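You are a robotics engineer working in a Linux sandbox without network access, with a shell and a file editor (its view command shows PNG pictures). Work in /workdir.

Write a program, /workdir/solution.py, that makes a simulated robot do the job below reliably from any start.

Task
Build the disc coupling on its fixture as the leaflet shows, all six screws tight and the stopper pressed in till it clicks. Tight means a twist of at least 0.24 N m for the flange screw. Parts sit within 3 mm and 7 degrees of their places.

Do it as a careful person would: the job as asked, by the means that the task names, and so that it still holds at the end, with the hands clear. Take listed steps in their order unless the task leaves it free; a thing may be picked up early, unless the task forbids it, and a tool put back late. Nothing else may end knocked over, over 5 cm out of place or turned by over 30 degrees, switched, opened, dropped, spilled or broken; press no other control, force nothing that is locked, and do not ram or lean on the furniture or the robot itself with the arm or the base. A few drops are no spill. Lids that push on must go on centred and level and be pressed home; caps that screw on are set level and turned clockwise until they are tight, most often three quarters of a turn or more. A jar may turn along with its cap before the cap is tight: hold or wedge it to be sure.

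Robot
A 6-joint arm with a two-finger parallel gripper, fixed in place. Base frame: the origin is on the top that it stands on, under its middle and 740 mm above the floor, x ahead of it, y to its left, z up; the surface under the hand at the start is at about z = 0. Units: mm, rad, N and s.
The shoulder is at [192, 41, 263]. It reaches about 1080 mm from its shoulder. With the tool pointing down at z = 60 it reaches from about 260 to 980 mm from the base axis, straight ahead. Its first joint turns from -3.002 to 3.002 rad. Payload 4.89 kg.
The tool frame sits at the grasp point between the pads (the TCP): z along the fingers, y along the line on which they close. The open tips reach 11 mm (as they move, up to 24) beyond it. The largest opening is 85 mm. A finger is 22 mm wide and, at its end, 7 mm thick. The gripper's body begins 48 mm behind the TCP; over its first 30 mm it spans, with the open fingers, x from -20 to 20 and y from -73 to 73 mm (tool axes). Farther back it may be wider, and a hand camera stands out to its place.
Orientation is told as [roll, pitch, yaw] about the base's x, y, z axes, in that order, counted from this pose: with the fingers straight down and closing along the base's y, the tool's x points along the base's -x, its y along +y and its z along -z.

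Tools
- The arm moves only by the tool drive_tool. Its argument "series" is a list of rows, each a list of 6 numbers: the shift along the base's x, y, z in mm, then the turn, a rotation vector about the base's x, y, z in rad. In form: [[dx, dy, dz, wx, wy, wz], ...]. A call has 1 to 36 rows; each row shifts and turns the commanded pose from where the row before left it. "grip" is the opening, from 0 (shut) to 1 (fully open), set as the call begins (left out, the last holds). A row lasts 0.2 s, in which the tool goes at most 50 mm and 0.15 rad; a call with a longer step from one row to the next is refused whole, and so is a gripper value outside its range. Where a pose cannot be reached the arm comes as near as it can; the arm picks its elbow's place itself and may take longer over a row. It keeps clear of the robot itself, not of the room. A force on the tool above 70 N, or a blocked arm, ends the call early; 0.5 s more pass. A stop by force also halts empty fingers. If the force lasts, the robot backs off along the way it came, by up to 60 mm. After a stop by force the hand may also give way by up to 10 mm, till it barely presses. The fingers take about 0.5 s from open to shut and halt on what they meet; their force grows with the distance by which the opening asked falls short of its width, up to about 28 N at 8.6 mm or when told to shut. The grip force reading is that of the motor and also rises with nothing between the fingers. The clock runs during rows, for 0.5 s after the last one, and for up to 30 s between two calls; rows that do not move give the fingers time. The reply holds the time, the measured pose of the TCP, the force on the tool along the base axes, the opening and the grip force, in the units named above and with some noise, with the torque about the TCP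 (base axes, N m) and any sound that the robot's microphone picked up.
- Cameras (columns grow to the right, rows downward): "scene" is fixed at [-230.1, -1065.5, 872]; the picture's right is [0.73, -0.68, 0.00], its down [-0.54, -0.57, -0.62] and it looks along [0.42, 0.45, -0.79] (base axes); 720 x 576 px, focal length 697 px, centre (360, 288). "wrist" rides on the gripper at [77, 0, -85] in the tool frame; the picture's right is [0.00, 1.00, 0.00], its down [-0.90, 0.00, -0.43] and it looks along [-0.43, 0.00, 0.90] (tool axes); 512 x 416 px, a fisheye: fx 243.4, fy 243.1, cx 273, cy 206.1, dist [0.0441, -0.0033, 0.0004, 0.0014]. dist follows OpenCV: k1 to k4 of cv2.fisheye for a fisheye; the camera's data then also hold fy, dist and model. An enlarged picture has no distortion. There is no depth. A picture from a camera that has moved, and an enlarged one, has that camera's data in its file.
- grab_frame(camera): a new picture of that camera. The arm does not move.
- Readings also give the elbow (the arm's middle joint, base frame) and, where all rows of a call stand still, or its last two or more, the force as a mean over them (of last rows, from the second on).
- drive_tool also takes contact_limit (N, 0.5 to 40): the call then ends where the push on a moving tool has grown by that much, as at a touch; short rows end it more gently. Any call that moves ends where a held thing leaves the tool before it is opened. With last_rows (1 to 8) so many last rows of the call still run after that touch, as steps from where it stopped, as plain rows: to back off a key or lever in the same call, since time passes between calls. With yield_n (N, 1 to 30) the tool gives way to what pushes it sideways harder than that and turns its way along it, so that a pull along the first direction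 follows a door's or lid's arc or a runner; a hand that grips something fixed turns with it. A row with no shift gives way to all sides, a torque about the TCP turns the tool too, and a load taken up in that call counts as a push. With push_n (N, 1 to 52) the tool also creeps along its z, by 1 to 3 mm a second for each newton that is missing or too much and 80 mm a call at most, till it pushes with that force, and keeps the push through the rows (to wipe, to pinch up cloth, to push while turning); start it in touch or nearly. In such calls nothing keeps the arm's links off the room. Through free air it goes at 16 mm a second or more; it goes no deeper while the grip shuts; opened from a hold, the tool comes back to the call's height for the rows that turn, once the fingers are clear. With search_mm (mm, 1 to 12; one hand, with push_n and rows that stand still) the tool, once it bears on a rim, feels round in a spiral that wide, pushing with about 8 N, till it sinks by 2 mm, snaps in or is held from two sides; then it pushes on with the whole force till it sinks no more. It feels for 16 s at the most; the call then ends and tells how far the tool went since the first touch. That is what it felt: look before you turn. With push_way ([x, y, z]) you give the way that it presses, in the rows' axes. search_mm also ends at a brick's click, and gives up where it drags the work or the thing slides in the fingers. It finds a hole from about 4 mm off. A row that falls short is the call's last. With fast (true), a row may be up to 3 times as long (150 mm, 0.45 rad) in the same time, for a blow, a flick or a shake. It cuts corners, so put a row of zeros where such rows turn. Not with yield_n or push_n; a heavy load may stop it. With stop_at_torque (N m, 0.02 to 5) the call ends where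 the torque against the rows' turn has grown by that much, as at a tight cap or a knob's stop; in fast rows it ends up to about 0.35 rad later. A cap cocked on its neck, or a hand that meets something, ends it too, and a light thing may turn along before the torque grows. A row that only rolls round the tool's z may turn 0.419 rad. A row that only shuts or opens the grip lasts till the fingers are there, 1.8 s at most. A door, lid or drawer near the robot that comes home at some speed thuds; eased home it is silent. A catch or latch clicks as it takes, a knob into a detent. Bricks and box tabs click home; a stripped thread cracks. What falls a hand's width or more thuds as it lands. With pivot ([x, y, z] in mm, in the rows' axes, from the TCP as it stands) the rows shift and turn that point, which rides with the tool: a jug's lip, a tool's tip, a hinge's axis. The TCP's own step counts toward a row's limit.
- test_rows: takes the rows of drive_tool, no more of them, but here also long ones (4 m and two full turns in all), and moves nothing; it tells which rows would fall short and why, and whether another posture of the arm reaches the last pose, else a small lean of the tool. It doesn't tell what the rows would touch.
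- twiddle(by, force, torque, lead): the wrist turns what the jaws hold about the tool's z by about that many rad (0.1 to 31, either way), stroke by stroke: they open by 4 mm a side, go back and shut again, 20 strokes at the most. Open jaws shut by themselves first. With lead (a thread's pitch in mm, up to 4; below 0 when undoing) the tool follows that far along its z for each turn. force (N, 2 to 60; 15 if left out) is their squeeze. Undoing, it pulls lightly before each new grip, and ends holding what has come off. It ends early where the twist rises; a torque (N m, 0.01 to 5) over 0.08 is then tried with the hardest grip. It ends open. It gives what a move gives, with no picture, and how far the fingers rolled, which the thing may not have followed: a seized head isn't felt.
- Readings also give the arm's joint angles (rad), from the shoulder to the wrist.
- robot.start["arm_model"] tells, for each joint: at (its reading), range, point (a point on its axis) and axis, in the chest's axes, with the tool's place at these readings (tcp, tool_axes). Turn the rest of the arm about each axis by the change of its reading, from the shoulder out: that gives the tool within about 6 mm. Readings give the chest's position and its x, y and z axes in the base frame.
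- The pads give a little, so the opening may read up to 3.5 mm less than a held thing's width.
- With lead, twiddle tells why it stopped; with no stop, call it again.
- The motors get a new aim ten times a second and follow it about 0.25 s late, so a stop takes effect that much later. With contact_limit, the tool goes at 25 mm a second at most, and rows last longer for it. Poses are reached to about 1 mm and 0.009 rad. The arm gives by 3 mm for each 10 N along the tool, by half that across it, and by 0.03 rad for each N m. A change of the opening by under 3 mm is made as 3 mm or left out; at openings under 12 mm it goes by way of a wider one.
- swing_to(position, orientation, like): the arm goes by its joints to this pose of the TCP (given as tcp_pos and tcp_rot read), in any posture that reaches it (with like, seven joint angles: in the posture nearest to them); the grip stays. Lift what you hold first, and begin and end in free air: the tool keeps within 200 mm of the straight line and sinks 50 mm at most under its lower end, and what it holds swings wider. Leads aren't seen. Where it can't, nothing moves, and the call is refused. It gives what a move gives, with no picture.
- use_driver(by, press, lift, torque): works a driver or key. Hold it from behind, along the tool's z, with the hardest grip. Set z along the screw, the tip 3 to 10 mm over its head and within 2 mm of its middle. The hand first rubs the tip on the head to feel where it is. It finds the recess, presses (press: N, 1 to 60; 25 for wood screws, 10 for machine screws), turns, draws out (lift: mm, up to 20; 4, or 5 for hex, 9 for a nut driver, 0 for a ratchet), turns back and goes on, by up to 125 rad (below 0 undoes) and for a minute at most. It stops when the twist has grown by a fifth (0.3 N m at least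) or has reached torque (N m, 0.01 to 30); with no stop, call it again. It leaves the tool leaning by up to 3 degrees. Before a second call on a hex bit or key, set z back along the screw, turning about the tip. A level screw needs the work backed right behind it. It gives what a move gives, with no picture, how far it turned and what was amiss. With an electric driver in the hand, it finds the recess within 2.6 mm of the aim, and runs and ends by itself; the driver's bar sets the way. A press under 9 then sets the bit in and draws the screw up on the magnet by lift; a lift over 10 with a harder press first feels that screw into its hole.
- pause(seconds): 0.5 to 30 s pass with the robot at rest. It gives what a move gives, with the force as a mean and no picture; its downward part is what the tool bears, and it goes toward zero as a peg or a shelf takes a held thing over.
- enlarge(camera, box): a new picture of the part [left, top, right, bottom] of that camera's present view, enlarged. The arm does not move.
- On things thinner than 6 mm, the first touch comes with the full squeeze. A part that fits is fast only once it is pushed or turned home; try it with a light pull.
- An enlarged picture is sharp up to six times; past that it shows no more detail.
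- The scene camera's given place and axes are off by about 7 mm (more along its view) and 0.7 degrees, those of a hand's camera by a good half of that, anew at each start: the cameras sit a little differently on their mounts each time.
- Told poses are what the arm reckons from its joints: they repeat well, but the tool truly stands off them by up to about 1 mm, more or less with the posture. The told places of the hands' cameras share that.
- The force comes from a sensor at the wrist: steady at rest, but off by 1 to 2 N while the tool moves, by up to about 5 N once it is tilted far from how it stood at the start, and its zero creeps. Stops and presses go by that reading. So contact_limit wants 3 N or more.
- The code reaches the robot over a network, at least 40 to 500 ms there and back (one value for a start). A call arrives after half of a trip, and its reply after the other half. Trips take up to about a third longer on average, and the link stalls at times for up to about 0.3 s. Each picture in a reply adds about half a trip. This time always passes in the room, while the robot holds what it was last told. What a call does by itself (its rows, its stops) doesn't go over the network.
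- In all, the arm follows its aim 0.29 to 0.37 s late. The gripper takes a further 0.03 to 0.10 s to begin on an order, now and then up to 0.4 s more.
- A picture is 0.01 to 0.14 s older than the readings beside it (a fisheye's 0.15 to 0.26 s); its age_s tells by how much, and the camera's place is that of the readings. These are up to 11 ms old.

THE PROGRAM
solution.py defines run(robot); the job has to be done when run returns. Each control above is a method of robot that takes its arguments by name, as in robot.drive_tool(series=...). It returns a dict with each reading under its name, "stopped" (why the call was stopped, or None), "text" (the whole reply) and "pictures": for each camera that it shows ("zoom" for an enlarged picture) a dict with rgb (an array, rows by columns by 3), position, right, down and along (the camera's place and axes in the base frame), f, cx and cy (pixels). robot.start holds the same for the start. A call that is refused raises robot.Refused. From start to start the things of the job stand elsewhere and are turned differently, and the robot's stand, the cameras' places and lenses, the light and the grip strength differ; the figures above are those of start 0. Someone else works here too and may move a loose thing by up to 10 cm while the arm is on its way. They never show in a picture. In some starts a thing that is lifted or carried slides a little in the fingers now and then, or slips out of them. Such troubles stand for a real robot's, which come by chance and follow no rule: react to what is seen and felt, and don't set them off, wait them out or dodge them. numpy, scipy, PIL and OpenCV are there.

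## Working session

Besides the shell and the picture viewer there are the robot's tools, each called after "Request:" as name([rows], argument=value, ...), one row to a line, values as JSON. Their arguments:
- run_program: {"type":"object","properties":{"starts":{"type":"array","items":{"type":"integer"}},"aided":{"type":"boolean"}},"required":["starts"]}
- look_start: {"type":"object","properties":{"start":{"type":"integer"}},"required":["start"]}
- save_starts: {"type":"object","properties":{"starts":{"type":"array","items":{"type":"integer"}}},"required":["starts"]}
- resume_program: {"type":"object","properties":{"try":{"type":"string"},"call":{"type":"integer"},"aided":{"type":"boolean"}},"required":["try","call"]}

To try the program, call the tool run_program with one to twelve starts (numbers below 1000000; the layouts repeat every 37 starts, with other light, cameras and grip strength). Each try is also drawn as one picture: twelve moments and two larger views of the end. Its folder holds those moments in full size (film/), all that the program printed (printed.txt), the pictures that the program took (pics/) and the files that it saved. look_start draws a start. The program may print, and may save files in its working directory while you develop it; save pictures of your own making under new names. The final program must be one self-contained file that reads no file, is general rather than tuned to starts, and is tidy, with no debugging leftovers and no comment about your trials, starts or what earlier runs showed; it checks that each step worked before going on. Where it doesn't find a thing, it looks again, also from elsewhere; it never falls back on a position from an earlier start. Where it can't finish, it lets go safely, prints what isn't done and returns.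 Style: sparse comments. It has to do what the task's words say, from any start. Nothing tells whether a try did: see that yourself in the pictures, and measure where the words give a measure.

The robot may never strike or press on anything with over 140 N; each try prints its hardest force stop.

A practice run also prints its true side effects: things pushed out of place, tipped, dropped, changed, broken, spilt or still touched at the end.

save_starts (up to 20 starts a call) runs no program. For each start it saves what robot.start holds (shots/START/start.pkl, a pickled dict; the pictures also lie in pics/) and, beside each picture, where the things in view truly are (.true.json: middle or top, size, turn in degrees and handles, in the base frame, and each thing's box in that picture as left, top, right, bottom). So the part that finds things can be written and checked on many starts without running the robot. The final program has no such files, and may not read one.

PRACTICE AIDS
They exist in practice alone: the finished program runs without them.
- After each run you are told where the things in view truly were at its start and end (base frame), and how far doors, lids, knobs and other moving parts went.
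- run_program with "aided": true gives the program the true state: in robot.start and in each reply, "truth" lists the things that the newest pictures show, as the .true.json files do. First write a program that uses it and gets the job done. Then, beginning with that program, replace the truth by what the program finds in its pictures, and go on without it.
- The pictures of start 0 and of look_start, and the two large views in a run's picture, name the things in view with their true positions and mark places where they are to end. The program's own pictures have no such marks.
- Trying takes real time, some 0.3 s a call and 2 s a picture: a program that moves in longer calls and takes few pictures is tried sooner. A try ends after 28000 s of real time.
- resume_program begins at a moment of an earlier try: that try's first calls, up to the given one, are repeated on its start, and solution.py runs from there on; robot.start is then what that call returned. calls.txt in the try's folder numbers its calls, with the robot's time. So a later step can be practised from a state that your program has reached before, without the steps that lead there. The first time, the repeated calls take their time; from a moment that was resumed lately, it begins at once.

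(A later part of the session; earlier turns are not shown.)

```bash
cd /workdir; cat src/g_bench.py
```

```text
# ---------------------------------------------------------------- looking, taking and putting

KIT = {'rack': 1, 'key': 1, 'holder': 1, 'thick hub': 1, 'thin hub': 1, 'disc': 1, 'stopper': 1, 'screw': 6, 'bush': 6}
# The search starts where the scene camera's axis is this high over the table.
SCENE_AIM = 115.0
ROUND_THE_FIXTURE = [(150, -130, 0), (170, 170, 0), (0, 300, 0), (-130, 170, 0), (-130, -110, 0), (0, -230, 0)]
# How far above its place each part first meets what it goes on to.
ENTRY = {'thick hub': 27.0, 'bush': 3.0, 'disc': 10.0, 'thin hub': 4.0, 'stopper': 8.0, 'screw': 16.0}


class Trouble(Exception):
    """The job cannot go on."""


class Mishap(Exception):
    """A step has to be tried again, after a new look at the table near this place."""

    def __init__(self, text, place=None):
        super().__init__(text)
        self.place = place


def viewpoint(point, height=440.0):
    """A pose from which the wrist camera looks down on a place, leaning outwards if it is far."""
    d = (point - FIRST_AXIS) * [1, 1, 0]
    for a in azimuth(d) + np.arange(0, 1.5, 0.04):
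        out = heading(a)
        for pull in range(0, 600, 15):
            R = turn(np.cross(out, UP) * np.arctan(pull / height)) @ turn(UP * a) @ DOWN
            eye = FIRST_AXIS * [1, 1, 0] + out * (max(norm(d) - 50, 400) - pull) + UP * height
            T = frame(eye - R @ MOUNT[:3, 3], R)
            found = solve_arm(shifted(T, out * 15))
            if found is not None and found[0][2] > 0.25:
                break
        if reachable(T) and solve_arm(T)[0][0] > -1.82:
            break
    return T


class Bench:
    """The arm, what is known of the table, and the thing in the hand with its pose there (hold)."""

    def __init__(self, robot):
        self.arm = Arm(robot)
        self.things, self.built, self.doubts = [], [], []
        self.room = self.grid = self.odds = self.held = self.hold = self.grip = None

    def loose(self, *kinds):
        return [t for t in self.things if t.kind in kinds and t not in self.built]

    def one(self, kind):
        if not self.loose(kind):
            raise Mishap('the %s is not in sight' % kind, self.things[0].middle)
        return self.loose(kind)[0]

    def others(self, thing):
        if self.held:
            self.held.T = self.arm.T @ self.hold
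        return [t for t in beside(thing.middle, self.things) if t is not thing]

    # Moving

    def go(self, goal, width=None):
        arm = self.arm
        corners = [goal] if self.room is None else \
            self.room.route(arm.aim, goal, max(width or 0, arm.width), self.held, self.hold)
        path = [arm.aim]
        for T in corners:
            if norm(gap(path[-1], T)) > 1e-3:
                path += steps_between(path[-1], T, 45, 0.14) + [T]
        done = arm.run(path[1:] + [goal], free=True, **({} if width is None else {'grip': min(width / 85.1, 1.0)}))
        self.mind_load()
        if not done:
            arm.follow([goal], rest=1, free=True, contact_limit=10)
            self.mind_load()
        if norm(gap(arm.T, goal) * [1, 1, 1, 60, 60, 60]) > 8:
            if self.room is not None:
                self.room.banned.append(goal)
            raise Mishap('the arm did not get to its place')

    def rise(self, by, **options):
        self.arm.follow([within_reach(shifted(self.arm.aim, UP * by))], rest=1, free=True, **options)
        self.mind_load()

    def mind_load(self):
        if self.held and self.arm.width < max(self.grip.width - 12, 0.45 * self.grip.width):
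            thing, self.held = self.held, None
            self.things.remove(thing)
            raise Mishap('the %s slipped from the fingers' % thing.kind, self.arm.T[:3, 3])

    def leave_start(self):
        """Up to where nothing is in the way, after a swing away from the mast if that is near."""
        T, a = self.arm.aim, -1.7 - self.arm.reply['joint angles'][0]
        lift = UP * max(355 - T[2, 3], 0)
        if a > 0.1:
            self.arm.follow([swung(T, s) for s in np.linspace(0, a, 6)[1:]], rest=1)
        self.arm.follow([within_reach(shifted(self.arm.aim, lift))], rest=1, free=True)

    # Looking over the table

    def scan(self, point):
        self.go(viewpoint(point), None if self.held else 85.1)
        return [self.arm.enlarge([u - 78, v - 78, u + 78, v + 78]) for v in (78, 178) for u in (143, 273, 403)]

    def see_pads(self):
        """Finds the camera's mount from pictures of the finger pads."""
        arm, views = self.arm, []
        for width in (21, 50, 85.1):
            arm.grip(width, 5)
            views.append(arm.zoom(carry(arm.T, pad_shape(arm.width).edges[:, :3])))
        view = views[0]
        _, T = search(view, [Thing('pads', np.eye(4), pad_shape(view.width))],
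                      [view.tool @ frame(UP * dz) for dz in range(-9, 10, 3)], 12, blur=3, ways=view.tool[:3, :2].T)[0]
        arm.mount = inv(T) @ view.C
        for chosen in (views[:1], views):
            arm.mount, _ = calibrated(arm.mount, chosen, [], (6, 4, 3, 2))
        return views

    def find_fixture(self, middle):
        grid, views = Grid(frame(middle), 2.5), []
        for point in [middle] + [middle + 190 * heading(a) for a in TURNS[::4]]:
            views += self.scan(point)
            found = find('fixture', views, grid, [], 1, grid.within(middle, 420).astype(np.float32))
            if found and found[0][0] > 0.55:
                return found[0][1], views
        raise Trouble('the fixture was not found')

    def calibrate(self, pads, sights, views):
        self.arm.mount, _ = calibrated(self.arm.mount, pads, sights, FAR)
        for view in views:
            view.C = view.tool @ self.arm.mount

    def survey(self):
        scene = self.arm.robot.start['pictures']['scene']
        eye, along = np.array(scene['position']), np.array(scene['along'])
        middle = (eye - along * (eye[2] - SCENE_AIM) / along[2]) * [1, 1, 0]
        self.leave_start()
        self.go(viewpoint(middle))
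        pads = self.see_pads()
        fixture, views = self.find_fixture(middle)
        for point in carry(fixture.T, ROUND_THE_FIXTURE):
            views += self.scan(point)
        far = best_views(views, fixture.middle, 70, 7)
        self.calibrate(pads, [(fixture, far)], views)
        self.go(upright_tool(fixture.middle + UP * 300, azimuth(fixture.middle - FIRST_AXIS)))
        self.calibrate(pads, [(fixture, far + self.near_views(fixture, 110))], views)
        self.things.append(fixture)
        self.built.append(fixture)
        self.grid, coarse = Grid(fixture.T, 2.5), Grid(fixture.T, 5.0)
        self.room = Room(coarse, heights_seen(views, coarse), self.things)
        away = np.linalg.norm(self.grid.points - fixture.T[:3, 3], axis=2)
        on_mat = self.room.leaflet.distance(self.grid.points) > 5
        self.odds = (np.clip(1.55 - away / 600, 0, 1) * (away < 600) * on_mat).astype(np.float32)
        self.take_stock(views)
        if self.missing():
            self.look_about(fixture.middle, views)
        if not self.missing():
            self.odds[self.room.unknown(self.grid.points.reshape(-1, 3)).reshape(away.shape) < 3] *= 0.6

    def missing(self):
        counts = {kind: count - sum(t.kind == kind for t in self.things) for kind, count in KIT.items()}
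        return {kind: count for kind, count in counts.items() if count > 0}

    def take_stock(self, views):
        """Checks the loose things that these pictures show, and looks for those that are missing."""
        for thing in self.loose(*KIT):
            chosen = best_views(views, thing.middle, thing.shape.radius, 2)
            if chosen and thing is not self.held and unit(chosen[0].eye - thing.middle)[2] > 0.8:
                if fitted(chosen, thing.kind, [thing.T], 3, self.others(thing), [2, 2, 0.3, 0.01, 0.01, 0.05])[0] < 0.5:
                    self.things.remove(thing)
        for kind, count in self.missing().items():
            odds = self.odds.copy()
            for doubt in self.doubts:
                odds[self.grid.within(doubt.middle, 14)] *= 0.75 if doubt.kind == kind else 1.0
            known = [t for t in self.things if t is not self.held]
            self.things += [thing for _, thing in find(kind, views, self.grid, known, count, odds)]
        for key in self.loose('key'):
            chosen = best_views(views, key.middle, 60, 3)
            if len(chosen) > 1 and self.key_stand(key)[0]:
                key.T = self.fit_key(key, chosen)[1].T
        self.room.update()

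    def look_about(self, place, views=()):
        """Looks near a place, then farther and farther afield, until nothing is missing."""
        views, fixture = list(views), self.things[0]
        inward = unit((fixture.middle - place) * [1, 1, 0] + [1, 0, 0])
        round_it = carry(fixture.T, 0.8 * np.array(ROUND_THE_FIXTURE))
        for points in ([place], [place + 130 * inward], round_it[::2], round_it[1::2]):
            for point in points:
                local = np.clip(carry(inv(fixture.T), point), [-150, -300, 0], [300, 360, 0])
                views += self.scan(carry(fixture.T, local))
            self.take_stock(views)
            if not self.missing():
                return
        for base in sorted([fixture] + self.loose('rack'), key=lambda t: norm(t.middle - place)):
            if self.missing().keys() & LYING:
                self.look_on(base)

    def near_views(self, thing, height):
        """Pictures of a thing from two sides."""
        views, yaw = [], azimuth(thing.middle - FIRST_AXIS)
        for a in (yaw - 1.4, yaw + 1.4):
            self.go(within_reach(upright_tool(thing.middle + heading(a) * 30 + UP * height, a)))
            views.append(self.arm.zoom(thing.corners))
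        return [view for view in views if view]

    def look_on(self, base):
        """Looks for the missing small parts on top of the fixture or the rack."""
        views = self.near_views(base, 150)
        for kind in self.missing().keys() & LYING:
            known = [t for t in self.things if t is not self.held]
            fits = [find_perched(kind, views[k:] + views[:k], base, known) for k in range(len(views))]
            score, thing = max(fits + [(0.0, None)], key=lambda fit: fit[0])
            if score > 0.5:
                self.things.append(thing)

    # Looking closely

    def key_stand(self, key):
        """The rack or holder that the key stands in and its hole there, or two times None."""
        holes = [(base, hole) for base in self.loose('holder', 'rack')
                 for hole in (RACK_HOLES if base.kind == 'rack' else [HOLDER_HOLE])]
        if holes and key is not self.held and tilt_of(key.T) < 0.5 and key.T[2, 3] < 20:
            away = [norm((carry(base.T, hole) - key.middle)[:2]) for base, hole in holes]
            if min(away) < 24:
                return holes[np.argmin(away)]
        return None, None

    def fit_key(self, key, views):
        """A key that stands in a hole may lean about the middle of that hole."""
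        base, hole = self.key_stand(key)
        T, along, spread = key.T, KEY_GRIP, [3, 3, 2, 0.05, 0.05, 0.1]
        if base:
            along, spread = (hole[2] - KEY_REST) / 2, [0.6, 0.6, 0.5, 0.08, 0.08, 0.15]
            R = T[:3, :3] if tilt_of(T) < 0.15 else turn(UP * yaw_of(T))
            T = frame(carry(base.T, hole - UP * along), R) @ frame(-UP * along)
        return key_fit(views, T, along, spread, self.others(key))

    def fit_part(self, thing, view):
        tilt = tilt_of(thing.T)
        plain = thing.corners[:, 2].min() < 6 and min(abs(tilt - a) for a in (0, 1.36, TAU / 4, TAU / 2)) < 0.03
        round_one = thing.kind in LYING and abs(np.cos(tilt)) > 0.8
        turns = [0.0] if round_one else np.arange(-4, 5) * (0.07 if thing.kind in LYING else 0.025)
        poses = [frame(thing.middle) @ flat(0, 0, 0, a) @ frame(-thing.middle) @ thing.T for a in turns]
        loose = [3, 3, 0.2, 1e-3, 1e-3, 0.2] if plain else [3, 3, 1.0, 0.06, 0.06, 0.2]
        others, rivals = self.others(thing), []
        score, fit = fitted([view], thing.kind, poses, 7, others, loose)
        if thing.kind in WIDE and score < 0.75:
            rivals = [hunted([view], Thing(thing.kind, shifted(thing.T, UP * 5 * plain)), [0, 0, 7, .12, .12, .2], 14, others)]
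        elif thing.kind == 'stopper' or thing.kind in LYING and score < 0.6:
            rivals = [best_rest([view], thing.kind, thing.middle * [1, 1, 0], others)]
            if is_near_big(thing.middle, others):
                rivals.append(hunted([view], thing, [0, 0, 3, 0.2, 0.2, 0.2], 7, others, count=150))
        return max([(score, fit)] + [rival for rival in rivals if rival[0] > score + 0.1], key=lambda fit: fit[0])

    def look(self, thing):
        """Fits a loose thing's pose anew from near by."""
        is_key, score = thing.kind == 'key', 0.0
        if is_key and self.key_stand(thing)[0]:
            self.look(self.key_stand(thing)[0])
        view = self.arm.zoom(thing.corners, 16 if is_key else 7)
        if view:
            score, fit = self.fit_key(thing, [view]) if is_key else self.fit_part(thing, view)
        if score < (0.58 if thing.kind in ('key', 'stopper', *WIDE) else 0.42):
            self.things.remove(thing)
            self.doubts.append(thing)
            raise Mishap('the %s is not where it was' % thing.kind, thing.middle)
        thing.T = fit.T

    def refit(self, thing, loose, T=None):
        """The pose of a built part as it shows from here, and how well it does."""
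        T = thing.T if T is None else T
        view = self.arm.zoom(Thing(thing.kind, T).corners, 3)
        if view is None:
            return T, 0.0
        return refine([view], model(thing.kind), T, np.array(loose), self.others(thing))

    def check_hold(self):
        """Fits the held thing's pose in the hand anew; it may have slid between the pads."""
        thing = self.held
        view = self.arm.zoom(Thing(thing.kind, self.arm.T @ self.hold).corners, 6)
        if view is None:
            return False
        fit = held_key if thing.kind == 'key' else held_part
        score, T = fit(view, Thing(thing.kind, view.tool @ self.hold), self.others(thing))
        seen = score > (0.55 if thing.kind in WIDE else 0.3)
        if seen:
            self.hold = inv(view.tool) @ T
        return seen

    # Taking and putting

    def take(self, thing, grip):
        arm, hover = self.arm, hover_of(thing.kind)
        self.go(shifted(grip.tool, UP * hover), grip.opening)
        local = inv(thing.T) @ grip.tool
        self.look(thing)
        planned = thing.T @ local
        grip = min((g for g in grips(thing, True) if g.opening == grip.opening),
                   key=lambda g: norm(gap(g.tool, planned) * [1, 1, 1, 200, 200, 200]), default=grip)
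        if self.room.grip_cost(thing, grip, give=1.0)[0] >= BLOCKED:
            raise Mishap('there is no room for the fingers at the %s' % thing.kind)
        top = max(thing.corners[:, 2].max() - (grip.tool[2, 3] - tip_reach(grip.opening)), 0)
        up = thing.T[:3, 2] if thing.kind == 'disc' else UP
        arm.follow([shifted(grip.tool, up * min(top + 5, hover))], rest=2, free=True)
        arm.follow([grip.tool], step=5, rest=1, contact_limit=5)
        if arm.T[2, 3] - grip.tool[2, 3] > 2.0:
            self.room.banned.append(planned)
            self.rise(hover)
            raise Mishap('the fingers met something at the %s' % thing.kind, thing.middle)
        arm.grip(0)
        if abs(arm.width + 0.6 - grip.width) > 2.6:
            self.room.banned.append(planned)
            arm.grip(grip.opening)
            self.rise(hover)
            self.things.remove(thing)
            raise Mishap('the fingers missed the %s' % thing.kind, thing.middle)
        self.held, self.grip, self.hold = thing, grip, inv(arm.T) @ thing.T
        self.hold[1, 3] = (inv(grip.tool) @ thing.T)[1, 3]
        self.rise(hover + 8, step=15)

    def lower(self, target, entry, limit=6):
        """Brings the held thing down on to its place; gives how far above that it stopped."""
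        arm, tool = self.arm, target @ inv(self.hold)
        arm.follow([shifted(tool, UP * (entry + 4))], step=20, rest=2, free=True)
        arm.follow([shifted(tool, UP * -1.5 * (self.held.kind != 'screw'))], step=2, rest=1, contact_limit=limit)
        self.mind_load()
        return arm.T[2, 3] - tool[2, 3]

    def let_go(self, rise=42):
        thing, self.held = self.held, None
        thing.T = self.arm.T @ self.hold
        self.arm.grip(release_width(self.grip.width))
        if thing.kind == 'key' and self.grip.width < 10:
            # Out from under the handle.
            self.arm.follow([self.arm.aim @ frame(UP * -30)], step=10, rest=1, free=True)
        self.rise(rise, step=15)

    def choose_place(self, targets):
        return self.room.placing(self.held, self.hold, self.grip.width, targets, self.arm.roll, {}, give=1.0)[1]

    def resting_places(self, thing, onward):
        """Lists of poses on the open table, first those from which the thing can go on to an onward target."""
        spots, kind = self.room.free_spots(thing, 3), thing.kind
        up = [flat(p[0], p[1], 0, a) for p in spots for a in TURNS[::2]]
        down = [lying(kind, T[:3, 3], yaw_of(T)) for T in up if kind in LYING]
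        if kind == 'key':
            down = [T @ frame(UP * z, turn([0, tilt, 0]) @ turn(UP * (roll + a))) @ frame(-thing.shape.middle)
                    for z, tilt, roll in ((6.5, 1.52, TAU / 4), (21.5, 1.24, 0)) for a in (0, TAU / 2) for T in up[:24]]
            yield self.room.handy(thing, down[:24] + down[48:72], onward, 12) if onward else []
            yield [shifted(T, UP * lift) for lift in (0, 6) for T in down]
        elif kind == 'screw':
            rests = [(None, 0.5), (None, 2.5), (1.6, 3.0), (1.85, 3.5)]
            for poses in (self.room.handy(thing, down, onward, 12) if onward else [], down):
                yield [lying(kind, carry(T, UP * LYING[kind][1]), azimuth(T[:3, 2]), *rest) for rest in rests for T in poses]
        else:
            yield [shifted(T, UP * lift) for lift in (0, 1.5, 3) for T in up]
            yield [shifted(T, UP * lift) for lift in (0.5, 2.5) for T in down]

    def set_down(self, onward=(), places=None):
        """Puts the held thing down on the open table."""
        thing = self.held
        for targets in [places] if places else self.resting_places(thing, onward):
            target = self.choose_place(targets)
            if target is not None:
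                self.go(shifted(target @ inv(self.hold), UP * 38))
                self.lower(target, 6, 4)
                self.let_go()
                if tilt_of(target) < 0.5:
                    thing.T = shifted(target, -UP * target[2, 3])
                elif thing.kind in LYING:
                    thing.T = lying(thing.kind, carry(target, UP * LYING[thing.kind][1]), azimuth(target[:3, 2]))
                return
        if places:
            return self.set_down()
        raise Trouble('there is no place to put the %s down' % thing.kind)

    def set_aside(self, thing, onward=()):
        """Moves a loose part to the open table, if the hand can get at it."""
        if self.room.can_grip(thing):
            for targets in self.resting_places(thing, onward):
                plan = self.room.plan([thing], targets, self.arm.roll, makeshift=True) if targets else Plan()
                if plan.thing:
                    self.take(thing, plan.grip)
                    self.set_down(places=targets)
                    return True
        return False

    def drag(self, thing):
        """Draws a part that the fingers cannot get round towards open space, under their shut tips."""
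        found = None if self.room.can_grip(thing, self.loose('key', *ENTRY)) else self.room.dragging(thing)
        if found:
            arm, (tool, way) = self.arm, found
            self.go(shifted(tool, UP * 36), 0)
            arm.follow([shifted(tool, UP * 5)], step=15, rest=2, free=True)
            if not arm.follow([shifted(tool, UP * -4)], step=1, rest=1, contact_limit=3):
                arm.follow([shifted(arm.aim, UP * -0.8), shifted(arm.aim, way - UP * 0.8)], step=2, rest=1)
            self.rise(4, step=1)
            self.rise(36)
            self.things.remove(thing)
            self.look_about(thing.middle)
        return found is not None

    def persist(self, step, what, tries=9):
        """Repeats a step until it gives a result, looking over the table after each mishap."""
        place = None
        for _ in range(tries):
            try:
                if place is not None:
                    self.look_about(place)
                place, result = None, step()
                if result:
                    return result
            except Mishap as mishap:
                print('%s: %s' % (what, mishap))
                place = mishap.place
        raise Trouble('%s failed' % what)
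```

```bash
cd /workdir; cat src/h_job.py
```

```text
# ---------------------------------------------------------------- the job

LEAD = 1.25 / TAU
LOOSE_SCREW = 4.2
TWIST = 0.30
FIRST_ROLL = -2.75
TAPS = [(1.5, 0), (-1.5, 0), (0, 1.4), (0, -1.4), (2.8, 0), (-2.8, 0)]


def three_ways(z, yaw=0.0):
    return [flat(0, 0, z, yaw + k * TAU / 3) for k in range(3)]


def any_way(point, lifts=(0.0,)):
    return [flat(*(point + UP * lift), a) for lift in lifts for a in TURNS]


def is_straight(hold, tilt=0.12):
    """True for a key that sits deep between the pads, near the hand's axis and with its tip in sight."""
    handle = carry(hold, UP * KEY_GRIP)
    return angle(hold[:3, 2], -UP) < tilt and abs(hold[0, 0]) > 0.9 and abs(handle[0]) < 8 and handle[2] < 8 and \
        tip_shows(hold)


class Job(Bench):
    def __init__(self, robot):
        super().__init__(robot)
        self.key_yaw, self.moved, self.tight = None, [], []

    # Parts

    def clear_the_fixture(self):
        """Moves parts away that the growing coupling would cover or hem in."""
        fixture = self.things[0]
        stack = [Thing('thick hub', fixture.T @ flat(0, 0, z, z)) for z in (20, 39, 57.5)]
        for thing in beside(fixture.middle, self.loose('screw', 'bush', 'stopper', 'disc', 'thin hub'), 130):
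            rest = self.loose('key', *ENTRY)
            self.things += stack
            free = self.room.can_grip(thing, rest)
            del self.things[-len(stack):]
            if not free or stack[0].distance(carry(thing.T, thing.shape.edges[:, :3])).min() < 3:
                if self.set_aside(thing) or self.drag(thing):
                    return False
        return True

    def fetch(self, kind, targets):
        """Takes up a part so that it can go to one of the targets, or else makes way for that."""
        self.one(kind)
        parts = self.loose(kind)
        plan = self.room.plan(parts, targets, self.arm.roll)
        if plan.thing:
            self.take(plan.thing, plan.grip)
            return True
        keys = self.loose('key')
        if not any(map(self.room.can_grip, parts)) and any(self.room.can_grip(part, keys) for part in parts):
            self.stow_key('rack' if self.key_is_in('holder') else 'holder')
            return False
        around = [t for part in parts for t in beside(part.middle, self.loose(*ENTRY), 90) if t.kind != kind]
        for thing in sorted(parts + around, key=self.moved.count):
            self.moved.append(thing)
            if self.set_aside(thing, targets if thing.kind == kind else ()) or self.drag(thing):
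                return False
        self.room.daring = min(self.room.daring + 0.8, 2.4)
        raise Mishap('the hand cannot get at the %s' % kind, parts[0].middle)

    def insert(self, base, target, entry, slack):
        """Lowers the held thing into its place on the base; True once it is in."""
        arm, thing = self.arm, self.held
        local, tool = inv(base.T) @ target, target @ inv(self.hold)
        wide = thing.kind in WIDE
        for attempt in range(4):
            aside = -unit(tool[:3, 0] * [1, 1, 0]) * 70 * wide
            if thing.kind == 'key':
                aside = -8 * unit(tool[:3, 0] * [1, 1, 0]) if tip_shows(self.hold) else 45 * tool[:3, 1]
            stance = shifted(tool, aside + UP * (entry + (22 if wide else 10)))
            self.go(stance if reachable(stance) else shifted(stance, -aside))
            if not self.check_hold():
                return False
            if base in self.built:
                T, score = self.refit(base, [0.7, 0.7, 0.4, 1e-3, 1e-3, 0.02])
            else:
                self.look(base)
                T, score = base.T, 1.0
            target = (T if score > 0.3 else base.T) @ local
            if norm(gap(tool, target @ inv(self.hold))[3:]) > 0.12:
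                return False
            tool = target @ inv(self.hold)
            arm.follow([shifted(tool, UP * (stance[2, 3] - tool[2, 3]))], rest=1, free=True)
            left = self.lower(target, entry)
            if thing.kind in ('key', 'screw'):
                left = self.feel_in(target, left, slack)
            elif left > slack and attempt:
                arm.run([arm.aim] * 2, push_n=8, search_mm=3, push_way=[0, 0, -1])
                self.mind_load()
                left = arm.T[2, 3] - tool[2, 3] - 0.8
            if left <= slack and (thing.kind != 'screw' or self.stands_upright()):
                return True
            self.rise(entry + 10 - left, step=5)
        self.room.banned.append(tool)
        return False

    def feel_in(self, target, left, slack):
        """Taps round the hole until the tip drops in; gives how far above its place the held thing stopped."""
        across = unit(self.arm.aim[:3, 1] * [1, 1, 0])
        for a, b in TAPS:
            if left > slack:
                self.rise(3, step=3)
                left = self.lower(shifted(target, a * np.cross(across, UP) + b * across), left - 1)
        return left

    def stands_upright(self):
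        T, score = self.refit(self.held, [1, 1, 1, 0.1, 0.1, 1e-3], self.arm.T @ self.hold)
        return score > 0.3 and tilt_of(T) < 0.15

    def confirm(self, thing, base, target):
        """True if the part is seen in its place; else it counts as loose again."""
        wide = thing.kind in WIDE
        least = 0.6 if wide else 0.3 if thing.kind == 'screw' else 0.45
        for a in (None, 0.0, 2.0, -2.0):
            if a is not None:
                yaw = azimuth(target[:3, 3] - FIRST_AXIS) + a
                self.go(upright_tool(target[:3, 3] + heading(yaw) * 30 + UP * 90, yaw), 60)
            T, score = self.refit(base, [1, 1, 0.1, 1e-3, 1e-3, 0.03]) if base is not self.things[0] else (base.T, 1.0)
            if score > 0.45:
                target, base.T = T @ inv(base.T) @ target, T
            thing.T = target
            T, score = self.refit(thing, [1.5, 1.5, 1.5, 0.04, 0.04, 0.05])
            off = gap(target, T)
            if score > least and norm(off[:2]) < 2.2 and abs(off[2]) < 2.2 - 0.5 * wide and tilt_of(T) < 0.1 - 0.06 * wide:
                thing.T = self.refit(thing, [1, 1, 0.05, 1e-4, 1e-4, 0.05])[0] if wide else target
                self.built.append(thing)
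                return True
            if score > least + 0.15 and a is not None:
                thing.T = T
                raise Mishap('the %s does not sit in its place' % thing.kind)
        self.things.remove(thing)
        raise Mishap('the %s is not seen in its place' % thing.kind, target[:3, 3])

    def fit(self, kind, base, slots, rest=0.0):
        """Brings a part of this kind to one of the slots on the base; it is let go there and sinks by rest."""
        def step():
            targets = [base.T @ slot for slot in slots]
            if self.held is None and not self.fetch(kind, targets):
                return None
            thing = self.held
            target = self.choose_place(targets) if thing.kind == kind and self.check_hold() else None
            slack = {'thick hub': 12.5, 'stopper': 6.5, 'screw': 2.5}.get(kind, 1.6)
            if target is None or not self.insert(base, target, ENTRY[kind], slack):
                self.set_down(targets if thing.kind == kind else ())
                return None
            self.let_go()
            height = base.T[2, 3] + rest if rest else thing.T[2, 3] if kind == 'stopper' else target[2, 3]
            return self.confirm(thing, base, shifted(target, UP * (height - target[2, 3]))) and thing
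        self.room.daring = 0.0
        if kind in WIDE:
            with suppress(Trouble):
                self.persist(self.clear_the_fixture, 'clearing the fixture', 6)
        return self.persist(step, 'fitting a ' + kind, 14)

    def fit_bushes(self, base, holes, z):
        for k in holes:
            self.fit('bush', base, any_way(bolt(k) + UP * z))

    def fit_screws(self, base, z):
        seats = [bolt(k) + UP * z for k in (1, 3, 5)]
        screws = [self.fit('screw', base, any_way(seat, (12, 14.5, 17)), z + LOOSE_SCREW)
                  for seat in seats]
        for screw, seat in zip(screws, seats):
            self.persist(lambda: self.stroke(screw, base, seat), 'tightening a screw', 24)
            self.tight.append(screw)

    # The key

    def straight_grip(self, key):
        """The best grip from straight behind, or None."""
        rated = [(self.room.grip_cost(key, grip), grip) for grip in grips(key)
                 if is_straight(inv(grip.tool) @ key.T, 0.05)]
        rated = [(cost + 0.25 * abs(roll - self.arm.roll), grip) for (cost, roll), grip in rated if cost < BLOCKED]
        return min(rated, key=lambda r: r[0])[1] if rated else None

    def rack_stands(self, key):
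        """Poses in the rack's empty holes from which the key can be taken from straight behind."""
        holes = [p for p in carry(self.one('rack').T, RACK_HOLES)
                 if all(t.kind in ('rack', 'key') for t in beside(p + UP * 12, self.things, 22))]
        poses = [flat(p[0], p[1], KEY_REST, a) for p in sorted(holes, key=lambda p: norm(p - FIRST_AXIS))[:4]
                 for a in TURNS[::2]]
        was, stands = key.T, []
        for key.T in poses:
            stands += [key.T] * (self.straight_grip(key) is not None)
        key.T = was
        return stands

    def holder_stands(self):
        x, y, _ = self.one('holder').middle
        return [flat(x, y, KEY_REST, self.key_yaw + a) for a in (0, 0.12, -0.12, 0.24, -0.24)]

    def move_key(self, home):
        """Stands the key in the holder if that is asked for and can be reached, else in the rack."""
        key, rack = self.one('key'), self.one('rack')
        spare = self.rack_stands(key)
        stands = [(self.one('holder'), self.holder_stands()),
                  (rack, self.room.handy(key, spare, self.holder_stands(), 12))] if home else []
        stands.append((rack, spare))
        if self.held is None:
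            plans = (self.room.plan([key], targets, self.arm.roll, makeshift=True) for _, targets in stands if targets)
            plan = next((plan for plan in plans if plan.thing), None)
            if plan:
                self.take(key, plan.grip)
            elif not self.set_aside(key, spare):
                self.room.daring = min(self.room.daring + 0.8, 2.4)
                raise Mishap('the hand cannot get at the key', key.middle)
        if self.held:
            self.check_hold()
            for base, targets in (stand for stand in stands for _ in range(2)):
                target = self.choose_place(targets)
                if target is not None and self.insert(base, target, base.shape.hi[2] - KEY_REST, 4.0):
                    self.let_go(55)
                    return self.look(key)
            self.set_down(spare)

    def key_is_in(self, *kinds):
        return self.key_stand(self.one('key'))[0] in self.loose(*kinds)

    def stow_key(self, *kinds):
        self.persist(lambda: self.key_is_in(*kinds) or self.move_key('holder' in kinds), 'putting the key away')

    def fetch_key(self):
        """One step towards holding the key along the hand's axis; True once it is."""
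        key = self.one('key')
        grip = None if self.held else self.straight_grip(key)
        if grip:
            self.take(key, grip)
        elif not (self.held and is_straight(self.hold)):
            self.move_key(False)
        return self.held is key

    # Screws

    def key_pose(self, tip, roll):
        """The tool's pose that stands the key upright with its tip at a point and the last joint at roll."""
        R = upright_tool(tip, 0.0)[:3, :3]
        for _ in range(2):
            R = swing(R @ self.hold[:3, 2], UP) @ R
            T = frame(tip - R @ self.hold[:3, 3], R)
            R = turn(-UP * (roll - solve_arm(T)[0][5])) @ R
        return frame(tip - R @ self.hold[:3, 3], R)

    def key_turned(self, by):
        return self.arm.aim @ rolled(self.hold, -by) @ inv(self.hold)

    @property
    def tip(self):
        return carry(self.arm.T, self.hold[:3, 3])

    def sight_screw(self, screw, base, seat):
        """Holds the key over the screw and finds both from there; False if the key has slid too far."""
        pose = self.key_pose(carry(base.T, seat + UP * (HEAD_TOP + 18)), FIRST_ROLL)
        self.go(shifted(pose, -8 * pose[:3, 0]))
        if not self.check_hold() or not is_straight(self.hold):
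            return False
        T, score = self.refit(base, [0.7, 0.7, 0.1, 1e-3, 1e-3, 0.02])
        hole = carry(T if score > 0.3 else base.T, seat)
        screw.T = frame([hole[0], hole[1], screw.T[2, 3]])
        T, score = self.refit(screw, [0.6, 0.6, 0.1, 1e-4, 1e-4, 1e-4])
        if score > 0.35 and norm((T - screw.T)[:2, 3]) < 1.6:
            screw.T[:2, 3] = T[:2, 3]
        return True

    def stroke(self, screw, base, seat):
        """Turns the screw as far as the wrist goes; True once it is tight."""
        if not (self.fetch_key() and self.sight_screw(screw, base, seat)):
            return False
        arm, top = self.arm, carry(base.T, seat)[2] + HEAD_TOP
        axis, zero = screw.T[:3, 3] * [1, 1, 0], np.r_[arm.force, arm.torque]
        arm.follow([self.key_pose(axis + UP * (top + LOOSE_SCREW + 4), FIRST_ROLL)], step=8, rest=2, free=True)
        arm.follow([self.key_pose(axis + UP * (top - 8), FIRST_ROLL)], step=1.5, contact_limit=4)
        self.mind_load()
        head = np.clip(self.tip[2], screw.T[2, 3] + HEAD_TOP, top + LOOSE_SCREW + 1)
        twist = self.wrench(zero[5]) if self.run_down(axis, head, top, zero[5]) else None
        screw.T[2, 3] = (max(head - (arm.roll - FIRST_ROLL) * LEAD, top) if twist is None else top) - HEAD_TOP
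        slack = self.draw_key(top + 18, zero)
        arm.run([rolled(arm.aim, a) for a in np.linspace(0, FIRST_ROLL - arm.roll, 15)[1:]], free=True)
        return twist is not None and twist - max(slack, zero[5]) > TWIST - 0.025

    def run_down(self, axis, head, top, zero):
        """Turns with a light press, feeling round for the recess; True when the twist rises with the key in it."""
        arm = self.arm
        for wobble in (0.0, 1.0, 1.8):
            if self.tip[2] < top - 8.5:
                return False
            tip, roll = carry(arm.aim, self.hold[:3, 3]), solve_arm(arm.aim)[0][5]
            sunk = self.tip[2] < head - 3.5
            tip[:2] = tip[:2] if sunk else axis[:2]
            poses = [self.key_pose(tip + (not sunk) * wobble * np.sin(np.pi * k / 18) * heading(k * TAU / 6),
                                   roll + 0.098 * k) for k in range(1, 19)]
            if not arm.run(poses, push_n=8, stop_at_torque=0.1) or arm.torque[2] - zero > 0.08:
                for back in (0.0, -0.1):
                    arm.run([self.key_turned(back)] * 5, push_n=8)
                    self.mind_load()
                    if self.tip[2] < top - 2.5:
                        return True
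                break
        return False

    def wrench(self, zero):
        """Turns in small steps until two readings in a row show enough twist; gives their mean."""
        arm, twists = self.arm, [zero, self.arm.torque[2]]
        while min(twists[-2:]) < zero + TWIST and len(twists) < 20 and arm.roll < 2.95:
            by = np.clip((zero + TWIST + 0.02 - twists[-1]) / 2.0, 0.012, 0.1)
            arm.follow([self.key_turned(by)], twist=0.05, rest=2)
            twists.append(arm.torque[2])
        return np.mean(twists[-2:])

    def draw_key(self, level, zero):
        """Eases the twist and draws the key out without lifting the work; gives the torque's reading at rest."""
        arm = self.arm
        ease = max(arm.torque[2] - zero[5], 0) / 6.5
        for back in (ease + 0.09, 0.05, -0.1, 0.14, -0.09):
            arm.follow([shifted(self.key_turned(-back), UP * 0.35 * (arm.force[2] - zero[2]))], twist=0.05, rest=1)
            arm.follow([shifted(arm.aim, UP * 7.5)], step=2, rest=3)
            if arm.force[2] - zero[2] > -2.6:
                break
            arm.follow([shifted(arm.aim, UP * -7.5)], step=2, rest=2)
        slack = arm.torque[2]
        self.rise(max(level - self.tip[2], 3), step=8)
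        return (slack + arm.torque[2]) / 2

    # The stopper

    def press(self, stopper, home):
        """Presses the stopper in with the shut finger tips."""
        arm = self.arm
        tool = upright_tool(home + UP * (18 + tip_reach(0)), yaw_of(arm.aim @ frame([0, 0, 0], DOWN)))
        self.go(shifted(tool, UP * 16), 0)
        arm.follow([shifted(tool, UP * -3)], step=1.5, contact_limit=4)
        for force in (20, 34, 48):
            if not arm.clicked:
                arm.run([arm.aim] * 12, push_n=force)
        self.rise(55, step=8)
        stopper.T = frame(home)
        T, score = self.refit(stopper, [0.5, 0.5, 2, 0.03, 0.03, 1e-3])
        return arm.clicked or score > 0.5 and abs(T[2, 3] - home[2]) < 0.7

    # The whole

    def build(self):
        self.persist(lambda: self.room or self.survey() or True, 'looking over the table', 2)
        fixture = self.things[0]
        self.key_yaw = self.persist(lambda: [yaw_of(self.one('key').T)], 'finding the key')[0]
        thick = self.fit('thick hub', fixture, three_ways(20))
        self.fit_bushes(thick, (1, 3, 5), 11)
        disc = self.fit('disc', thick, three_ways(15.5))
        self.fit_screws(disc, 12)
        self.stow_key('holder', 'rack')
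        self.fit_bushes(disc, (0, 2, 4), 9)
        thin = self.fit('thin hub', disc, three_ways(22, TAU / 6))
        self.fit_screws(thin, 8)
        self.stow_key('holder')
        self.arm.clicked = False
        stopper = self.fit('stopper', thin, any_way(UP * 24))
        self.persist(lambda: self.press(stopper, carry(thin.T, UP * 24)), 'pressing the stopper in', 3)

    def stand_clear(self):
        """Puts down whatever is still held, and lifts the hand away."""
        with suppress(Trouble, Mishap):
            if self.held and self.held.kind == 'key':
                self.stow_key('holder')
            elif self.held:
                self.set_down()
        if self.held:
            self.arm.follow([shifted(self.arm.aim, UP * -self.arm.T[2, 3])], step=4, contact_limit=5)
            self.let_go()
        self.rise(max(200 - self.arm.T[2, 3], 0))

    def report(self):
        for kind in ENTRY:
            short = KIT[kind] - sum(t.kind == kind for t in self.built)
            if short:
                print('Not done: %d x %s not fitted' % (short, kind))
        if len(self.tight) < 6:
            print('Not done: %d screws not tight' % (6 - len(self.tight)))


def run(robot):
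    job = Job(robot)
    try:
        job.build()
        print('The coupling is built.')
    except (Trouble, robot.Refused) as trouble:
        print('Not done: %s' % trouble)
        job.report()
    job.stand_clear()
```

```bash
cd /workdir/dev; cat mk.sh flt.sh stress.py tap.py; cat t55.py; sed -n 1,200p mock.py
```

```text
export OMP_NUM_THREADS=1; n=$(( ($#+1)/2 )); python3 -u mock.py "${@:1:$n}" > /tmp/a.txt 2>&1 & python3 -u mock.py "${@:$((n+1))}" > /tmp/b.txt 2>&1; wait; cat /tmp/a.txt /tmp/b.txt > /tmp/m.txt
grep -vE "take (bush|thick|thin|disc|stopper).* lean(0|10|19|29) .*lean(0|10|19|20|29)$|take screw r[0-9]+ tilt78 .* z(59|6[0-5]|7[78]|8[0-3]) |take key" /tmp/m.txt | cut -c1-220


# ================================================================ practice: drops on purpose, no tightening
import random
RNG = random.Random(); PLAN = [None]; DROPS = {}
_take = Bench.take
def take(self, thing, grip):
    n = DROPS.get(thing.kind, 0)
    most = {'screw': 4, 'bush': 4, 'key': 2, 'stopper': 2}.get(thing.kind, 1)
    odds = {'screw': 0.4, 'bush': 0.45, 'key': 0.6, 'stopper': 0.9}.get(thing.kind, 0.7)
    PLAN[0] = 'go' if n < most and RNG.random() < odds else None
    return _take(self, thing, grip)
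Bench.take = take
_Jtake = Job.take
def jtake(self, thing, grip):
    L('  > take %s %s' % (describe(thing), describe(grip)))
    try: take(self, thing, grip)
    except Mishap as e:
        L('  < take !! %s' % e); raise
    L('  < take None hold ' + pp(self.hold))
Job.take = jtake
_arm_run = Arm.run
def arm_run(self, poses, free=False, **o):
    j = JOB[0]
    if j.held is not None and PLAN[0] and sys._getframe(1).f_code.co_name == 'go':
        PLAN[0] = None; DROPS[j.held.kind] = DROPS.get(j.held.kind, 0) + 1
        d = np.cumsum([norm(gap(a, b)[:3]) + 30 * norm(gap(a, b)[3:]) for a, b in zip([self.aim] + poses, poses)])
        k = int(np.searchsorted(d, RNG.uniform(0, d[-1] * 1.05))) + 1
        _arm_run(self, poses[:k], free, **o)
        local = carry(inv(j.things[0].T), (self.T @ j.hold)[:3, 3])
        L('  DROP %s at %s local %s' % (j.held.kind, pp(self.T @ j.hold), local.round(0)))
        print('drop', j.held.kind, local.round(0))
        self.grip(min(self.width + 14, 85.1), 4); self.grip(0, 4)
        return False
    return _arm_run(self, poses, free, **o)
Arm.run = arm_run
def stroke(self, screw, base, seat):
    return bool(self.fetch_key() and self.sight_screw(screw, base, seat))
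Job.stroke = stroke
_fit = Job.fit
def fit(self, kind, base, slots, rest=0.0):
    try: return _fit(self, kind, base, slots, rest)
    except Trouble as e:
        print('GAVE UP', kind, e); L('GAVE UP', kind, e)
        if kind != 'screw': raise
        KIT[kind] -= 1
        for t in self.loose(kind)[max(KIT[kind] - sum(t.kind == kind for t in self.built), 0):]: self.things.remove(t)
        return Thing(kind, base.T @ slots[0])
Job.fit = fit
_persist = Job.persist
Job.persist = lambda self, step, what, tries=9: _persist(self, step, what, min(tries, 9))


# ================================================================ development logging
import pickle, time, sys, traceback
np.set_printoptions(precision=2, suppress=True, linewidth=200)
LOGF = open('log.txt', 'w'); REC = []; JOB = []; TAP = []
def L(*a): print(*a, file=LOGF, flush=True)
def pp(T): return '%s y%.1f z%s' % (np.round(T[:3, 3], 1), np.degrees(yaw_of(T)), np.round(T[:3, 2], 3).tolist())
def who(skip=2):
    f, names = sys._getframe(skip), []
    while f is not None and f.f_code.co_name != 'build':
        n = f.f_code.co_name
        if n not in ('run', 'follow', 'persist', 'step', '<lambda>', '<listcomp>', 'wrapped', 'zoom', 'enlarge', 'call'): names.append(n)
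        f = f.f_back
    return '>'.join(names[:4][::-1])
class Tap:
    def __init__(s, robot): s.r = robot; s.start = robot.start; s.Refused = robot.Refused; s.n = 0; s.truth = None; s.t = 0; s.cpu = time.process_time(); s.t0 = time.time()
    def __getattr__(s, name):
        def call(**k):
            cpu = time.process_time() - s.cpu; t = time.time(); s.n += 1
            try: r = getattr(s.r, name)(**k)
            except s.Refused as e:
                L('#%d REFUSED' % s.n, who(), name, k, e); s.n -= 1; raise
            s.cpu = time.process_time(); s.t = r.get('time', s.t)
            if r.get('truth') and r.get('pictures'): s.truth = r['truth']
            opts = ' '.join('%s=%s' % (a, len(v) if a == 'series' else '%.2f' % v if isinstance(v, float) else v) for a, v in k.items())
            if 'tcp_pos' in r:
                extra = [l for l in r['text'].split('\n') if not l.startswith(('time', 'tcp_', 'contact_force', 'torque', 'width', 'gripper_f', 'joint', 'elbow', 'chest', 'mean force'))]
                L('#%d t%.0f %s [%s] %s j6 %.2f F%s T%s w%.1f g%.0f cpu%.1f dt%.1f %s' % (s.n, s.t, who(), opts, r['tcp_pos'], r['joint angles'][-1], r.get('mean force', r['contact_force']), r['torque'], r['width'], r['gripper_force'], cpu, time.time() - t, ' | '.join(extra)))
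                REC.append(dict(what='move', n=s.n, args=k, reply={a: v for a, v in r.items() if a not in ('pictures', 'text', 'truth')}))
            else:
                L('#%d %s pic cpu%.1f' % (s.n, who(), cpu))
                REC.append(dict(what='pic', n=s.n, who=who(), width=JOB[0].arm.width if JOB else 85.1, mount=JOB[0].arm.mount if JOB else None, truth=r.get('truth')))
            return r
        return call
TRUE_NAMES = {'thick hub': 'thick lobed hub', 'thin hub': 'thin lobed hub', 'disc': 'flex disc', 'bush': 'spacer bush', 'screw': 'flange screw', 'stopper': 'bore stopper'}
def versus(thing):
    c = [t for t in TAP[0].truth or [] if t['name'] == TRUE_NAMES.get(thing.kind)]
    if not c: return ''
    t = min(c, key=lambda t: norm(thing.middle - t['centre']))
    return 'err%s tilt%s' % (np.round(thing.middle - t['centre'], 1), t['tilt'])
def kept(things): return [(t.kind, t.T.copy()) for t in things if t.kind in SHAPES]
def state():
    j = JOB[0]
    return dict(things=kept(j.things), built=[j.things.index(t) for t in j.built if t in j.things], mount=j.arm.mount, held=j.things.index(j.held) if j.held in j.things else None,
                hold=j.hold, grip=j.grip and tuple(j.grip), aim=j.arm.aim, key_yaw=j.key_yaw, n=TAP[0].n)
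def dump(): pickle.dump(REC, open('rec.pkl', 'wb'))
_refine, _fitted, _heights = refine, fitted, heights_seen
def refine(views, shapes, T, loose, blockers=(), *a, **k):
    r = _refine(views, shapes, T, loose, blockers, *a, **k); name = sys._getframe(1).f_code.co_name
    if name == 'held_part': name = 'check_hold'
    if name not in ('fitted', 'key_fit'):
        L('    refine(%s) %s score %.2f moved %s %s %s' % (name, shapes[0].kind, r[1], np.round(gap(T, r[0])[:3], 2), np.round(gap(T, r[0])[3:], 3).tolist(), versus(Thing(shapes[0].kind, r[0]))))
        REC.append(dict(what='fit', who=name, n=TAP[0].n, kind=shapes[0].kind, T0=T, T=r[0], score=r[1], others=kept(blockers), loose=loose))
    return r
def fitted(views, kind, poses, reach, others, loose, *a, **k):
    r = _fitted(views, kind, poses, reach, others, loose, *a, **k); name = sys._getframe(1).f_code.co_name
    if name in ('fit_part', 'take_stock') or TAP[0].n and name not in ('best_rest', 'find'):
        T = poses[len(poses) // 2]
        L('    fitted(%s) %s score %.2f moved %s %s %s' % (name, kind, r[0], np.round(gap(T, r[1].T)[:3], 2), np.round(gap(T, r[1].T)[3:], 3).tolist(), versus(r[1])))
        REC.append(dict(what='fit', who=name, n=TAP[0].n, kind=kind, T0=T, T=r[1].T, score=r[0], others=kept(others), loose=loose))
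    return r
_key_fit = key_fit
def key_fit(views, T, along, spread, others, *a):
    r = _key_fit(views, T, along, spread, others, *a); name = sys._getframe(1).f_code.co_name
    if name == 'held_key': name = 'check_hold'
    if name in ('fit_key', 'check_hold'):
        if name == 'fit_key': L('    key_fit %.2f %s' % (r[0], pp(r[1].T)))
        else: L('    key_fit %.2f' % r[0])
        REC.append(dict(what='fit', who=name, n=TAP[0].n, kind='key', T0=T, T=r[1].T, score=r[0], others=kept(others), loose=spread))
    return r
_find = find
def find(kind, *a, **k):
    r = _find(kind, *a, **k)
    for score, t in r: L('    found %s %.2f %s %s' % (kind, score, pp(t.T), versus(t)))
    return r
def heights_seen(*a):
    H = _heights(*a); REC.append(dict(what='heights', H=H.astype(np.int16))); return H
def describe(v):
    if isinstance(v, Thing): return '<%s %s>' % (v.kind, pp(v.T))
    if isinstance(v, Grip): return '<grip lean%.0f w%.0f/%.0f c%.0f>' % (np.degrees(lean_of(v.tool)), v.width, v.opening, v.cost)
    if isinstance(v, np.ndarray): return pp(v) if v.shape == (4, 4) else str(v)
    if isinstance(v, (list, tuple)): return '[%d]' % len(v)
    return '%.2f' % v if isinstance(v, float) else '' if callable(v) else str(v)
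def trace(name):
    f = getattr(Job, name)
    def wrapped(self, *a, **k):
        L('  > %s %s' % (name, ' '.join(describe(v) for v in a)))
        if name in ('persist', 'fetch', 'stroke', 'set_aside', 'look_about', 'move_key'): REC.append(dict(state(), what='state', who=name)); dump()
        try: r = f(self, *a, **k)
        except (Mishap, Trouble) as e:
            L('  < %s !! %s' % (name, e)); raise
        L('  < %s %s%s' % (name, describe(r), ' hold ' + pp(self.hold) if name in ('take', 'check_hold') else ''))
        return r
    setattr(Job, name, wrapped)
for _n in ('persist fetch take insert lower confirm set_down set_aside look_about check_hold stroke run_down wrench draw_key press move_key stow_key stands_upright drag').split():
    if hasattr(Job, _n): trace(_n)
_init = Job.__init__
def _job_init(self, robot): _init(self, robot); JOB.append(self)
Job.__init__ = _job_init
_run = run
def run(robot):
    TAP.append(Tap(robot))
    try: _run(TAP[0])
    except Exception: L(traceback.format_exc()); print(traceback.format_exc()[-700:])
    finally:
        if JOB: REC.append(dict(state(), what='state', who='end'))
        dump(); print('calls %d, robot %.0f s, real %.0f s' % (TAP[0].n, TAP[0].t, time.time() - TAP[0].t0))
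from dv import *
for run,n in (('26:77',320),('26:79',335),('26:79',360),('26:79',393)):
    S,room,th=load_state(run,n+30 if n==335 else n,'move_key') if n!=335 else load_state(run,336,'move_key')
    key=[t for t in th if t.kind=='key'][0];t0=time.time();G=grips(key);print(run,n,len(G),'%.2fs'%(time.time()-t0));grips_why(room,key,4)
    rack=[t for t in th if t.kind=='rack'][0];tg=[flat(p[0],p[1],5,a) for p in carry(rack.T,RACK_HOLES)[:3] for a in TURNS[::2]]
    p=room.plan([key],tg,0,makeshift=True);print('  plan %.0f'%p.cost,p.thing and 'lean %.0f w%.0f -> lean %.0f'%(np.degrees(lean_of(p.grip.tool)),p.grip.width,np.degrees(lean_of(p.target@inv(key.T)@p.grip.tool))),p.thing and carry(inv(p.grip.tool)@key.T,[[0,0,0],[0,0,98]]).round(0).tolist())
from st import *
import lib,traceback
class Mock:
    Refused=KeyError
    def __init__(s,st):
        s.start=st;s.T=tool(st);s.w=85.1;s.t=0;s.job=None;s.pend=0
    def reply(s,stopped=None):
        f=solve_arm(s.T);q=f[0] if f else np.zeros(6)
        return dict(tcp_pos=s.T[:3,3],tcp_rot=Rotation.from_matrix(s.T[:3,:3]@DOWN).as_euler('xyz'),width=s.w,contact_force=[0,0,0],torque=[0,0,0],text='heard: snap',stopped=stopped,**{'joint angles':list(q)})
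    def drive_tool(s,series,grip=None,**k):
        for r in series:
            r=np.array(r);pure=norm(r[:3])==0 and abs(abs(unit(r[3:])@s.T[:3,2])-1)<1e-3
            assert norm(r[:3])<=50 and norm(r[3:])<=(0.419 if pure else 0.15),r
            s.T=nudged(s.T,r)
            if not reachable(s.T): print('   UNREACH',pp(s.T),sys._getframe(2).f_code.co_name,sys._getframe(3).f_code.co_name)
        s.t+=0.2*len(series)+0.8
        if grip is not None: s.w=grip*85.1 if grip else s.pend
        return s.reply()
class MJ(Job):
    def survey(s):
        s.things+=s.given;s.built.append(s.things[0]);s.room=Room(Grid(s.things[0].T,5.),s.H,s.things);s.leave_start()
    def look(s,t): pass
    def look_about(s,p,views=()):
        for t in s.loose(*KIT):
            if norm(t.middle-p)<1:
                print('   ',t.kind,pp(inv(s.things[0].T)@t.T),'r',norm((t.middle-FIRST_AXIS)[:2]),'spots',len(s.room.free_spots(t,3)))
                for c,g in sorted([(s.room.grip_cost(t,g)[0],g) for g in grips(t,True) if why(s.room,g.tool,(),())!='reach'],key=lambda x:x[0])[:7]: print('     %.0f lean %.0f w%.0f'%(c,np.degrees(lean_of(g.tool)),g.width),why(s.room,g.tool,(g.width,g.opening),(t,)))
        raise Trouble('look_about')
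    def refit(s,t,l,T=None): return (t.T if T is None else T),0.9
    def check_hold(s): return True
    def take(s,t,g):
        s.arm.robot.pend=g.width-.6;print('  take %s r%.0f tilt%.0f lean%.0f w%.0f c%.0f'%(t.kind,norm((t.middle-FIRST_AXIS)[:2]),np.degrees(tilt_of(t.T)),np.degrees(lean_of(g.tool)),g.width,s.room.grip_cost(t,g)[0]),end='');Job.take(s,t,g)
    def let_go(s,*a):
        print(' -> z%.0f lean%.0f'%((s.arm.T@s.hold)[2,3],np.degrees(lean_of(s.arm.T))));Job.let_go(s,*a)
    def stroke(s,screw,base,seat):
        if not(s.fetch_key() and s.sight_screw(screw,base,seat)): return False
        screw.T[2,3]-=4.2;return True
    def drag(s,t):
        f=None if s.room.can_grip(t,s.loose(*ENTRY)) else s.room.dragging(t)
        if f:
            way=unit(f[1]);ax=unit(t.T[:3,2]*[1,1,0]);print('  DRAG',t.kind,pp(inv(s.things[0].T)@t.T),'along %.2f'%(way@ax));s.go(shifted(f[0],UP*36),0)
            if t.kind=='screw': p=carry(t.T,UP*-33);t.T=frame(p+ax*(way@ax)*18)@flat(0,0,0,np.cross(ax,way)[2]*12/34)@frame(-p)@t.T
            else: t.T=shifted(t.T,way*18)
        return f is not None
    def press(s,*a): s.arm.robot.pend=0;return Job.press(s,*a)
for a in sys.argv[1:]:
    st,seed=(list(map(int,a.split(':')))+[0])[:2];t0=time.time()
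    kn,H=layout(st)
    R=Mock(pickle.load(open('/workdir/shots/%d/start.pkl'%st,'rb')));j=MJ(R);j.given=[Thing(*k) for k in kn];j.H=H
    if seed:
        rng=np.random.default_rng(seed);g=Grid(j.given[0].T,5.)
        for t in j.given: H[g.footprint(t,25)]=0
        for t in j.given[4:]:
            if t.middle[2]>20 or 1.4<tilt_of(t.T): continue
            for _ in range(50):
                T=frame(t.middle+heading(rng.uniform(0,7))*rng.uniform(0,100))@flat(0,0,0,rng.uniform(0,7))@frame(-t.middle)@t.T;n=Thing(t.kind,T);P=carry(T,t.shape.edges[:,:3])
                if all(o.distance(P).min()>8 and o.distance(n.middle[None])[0]>5 and norm(o.middle-n.middle)>40 for o in j.given if o is not t) and carry(inv(j.given[0].T),P)[:,0].min()>-195 and carry(inv(j.given[0].T),P)[:,1].min()>-310 and norm((n.middle-FIRST_AXIS)[:2])<1060: t.T=T;break
    print('START',a)
    try: j.build();j.stand_clear();print('DONE',a,'robot %.0f s cpu %.0f'%(R.t,time.time()-t0))
    except Trouble as e: print('TROUBLE',a,e)
    except Exception: traceback.print_exc(file=sys.stdout)
```

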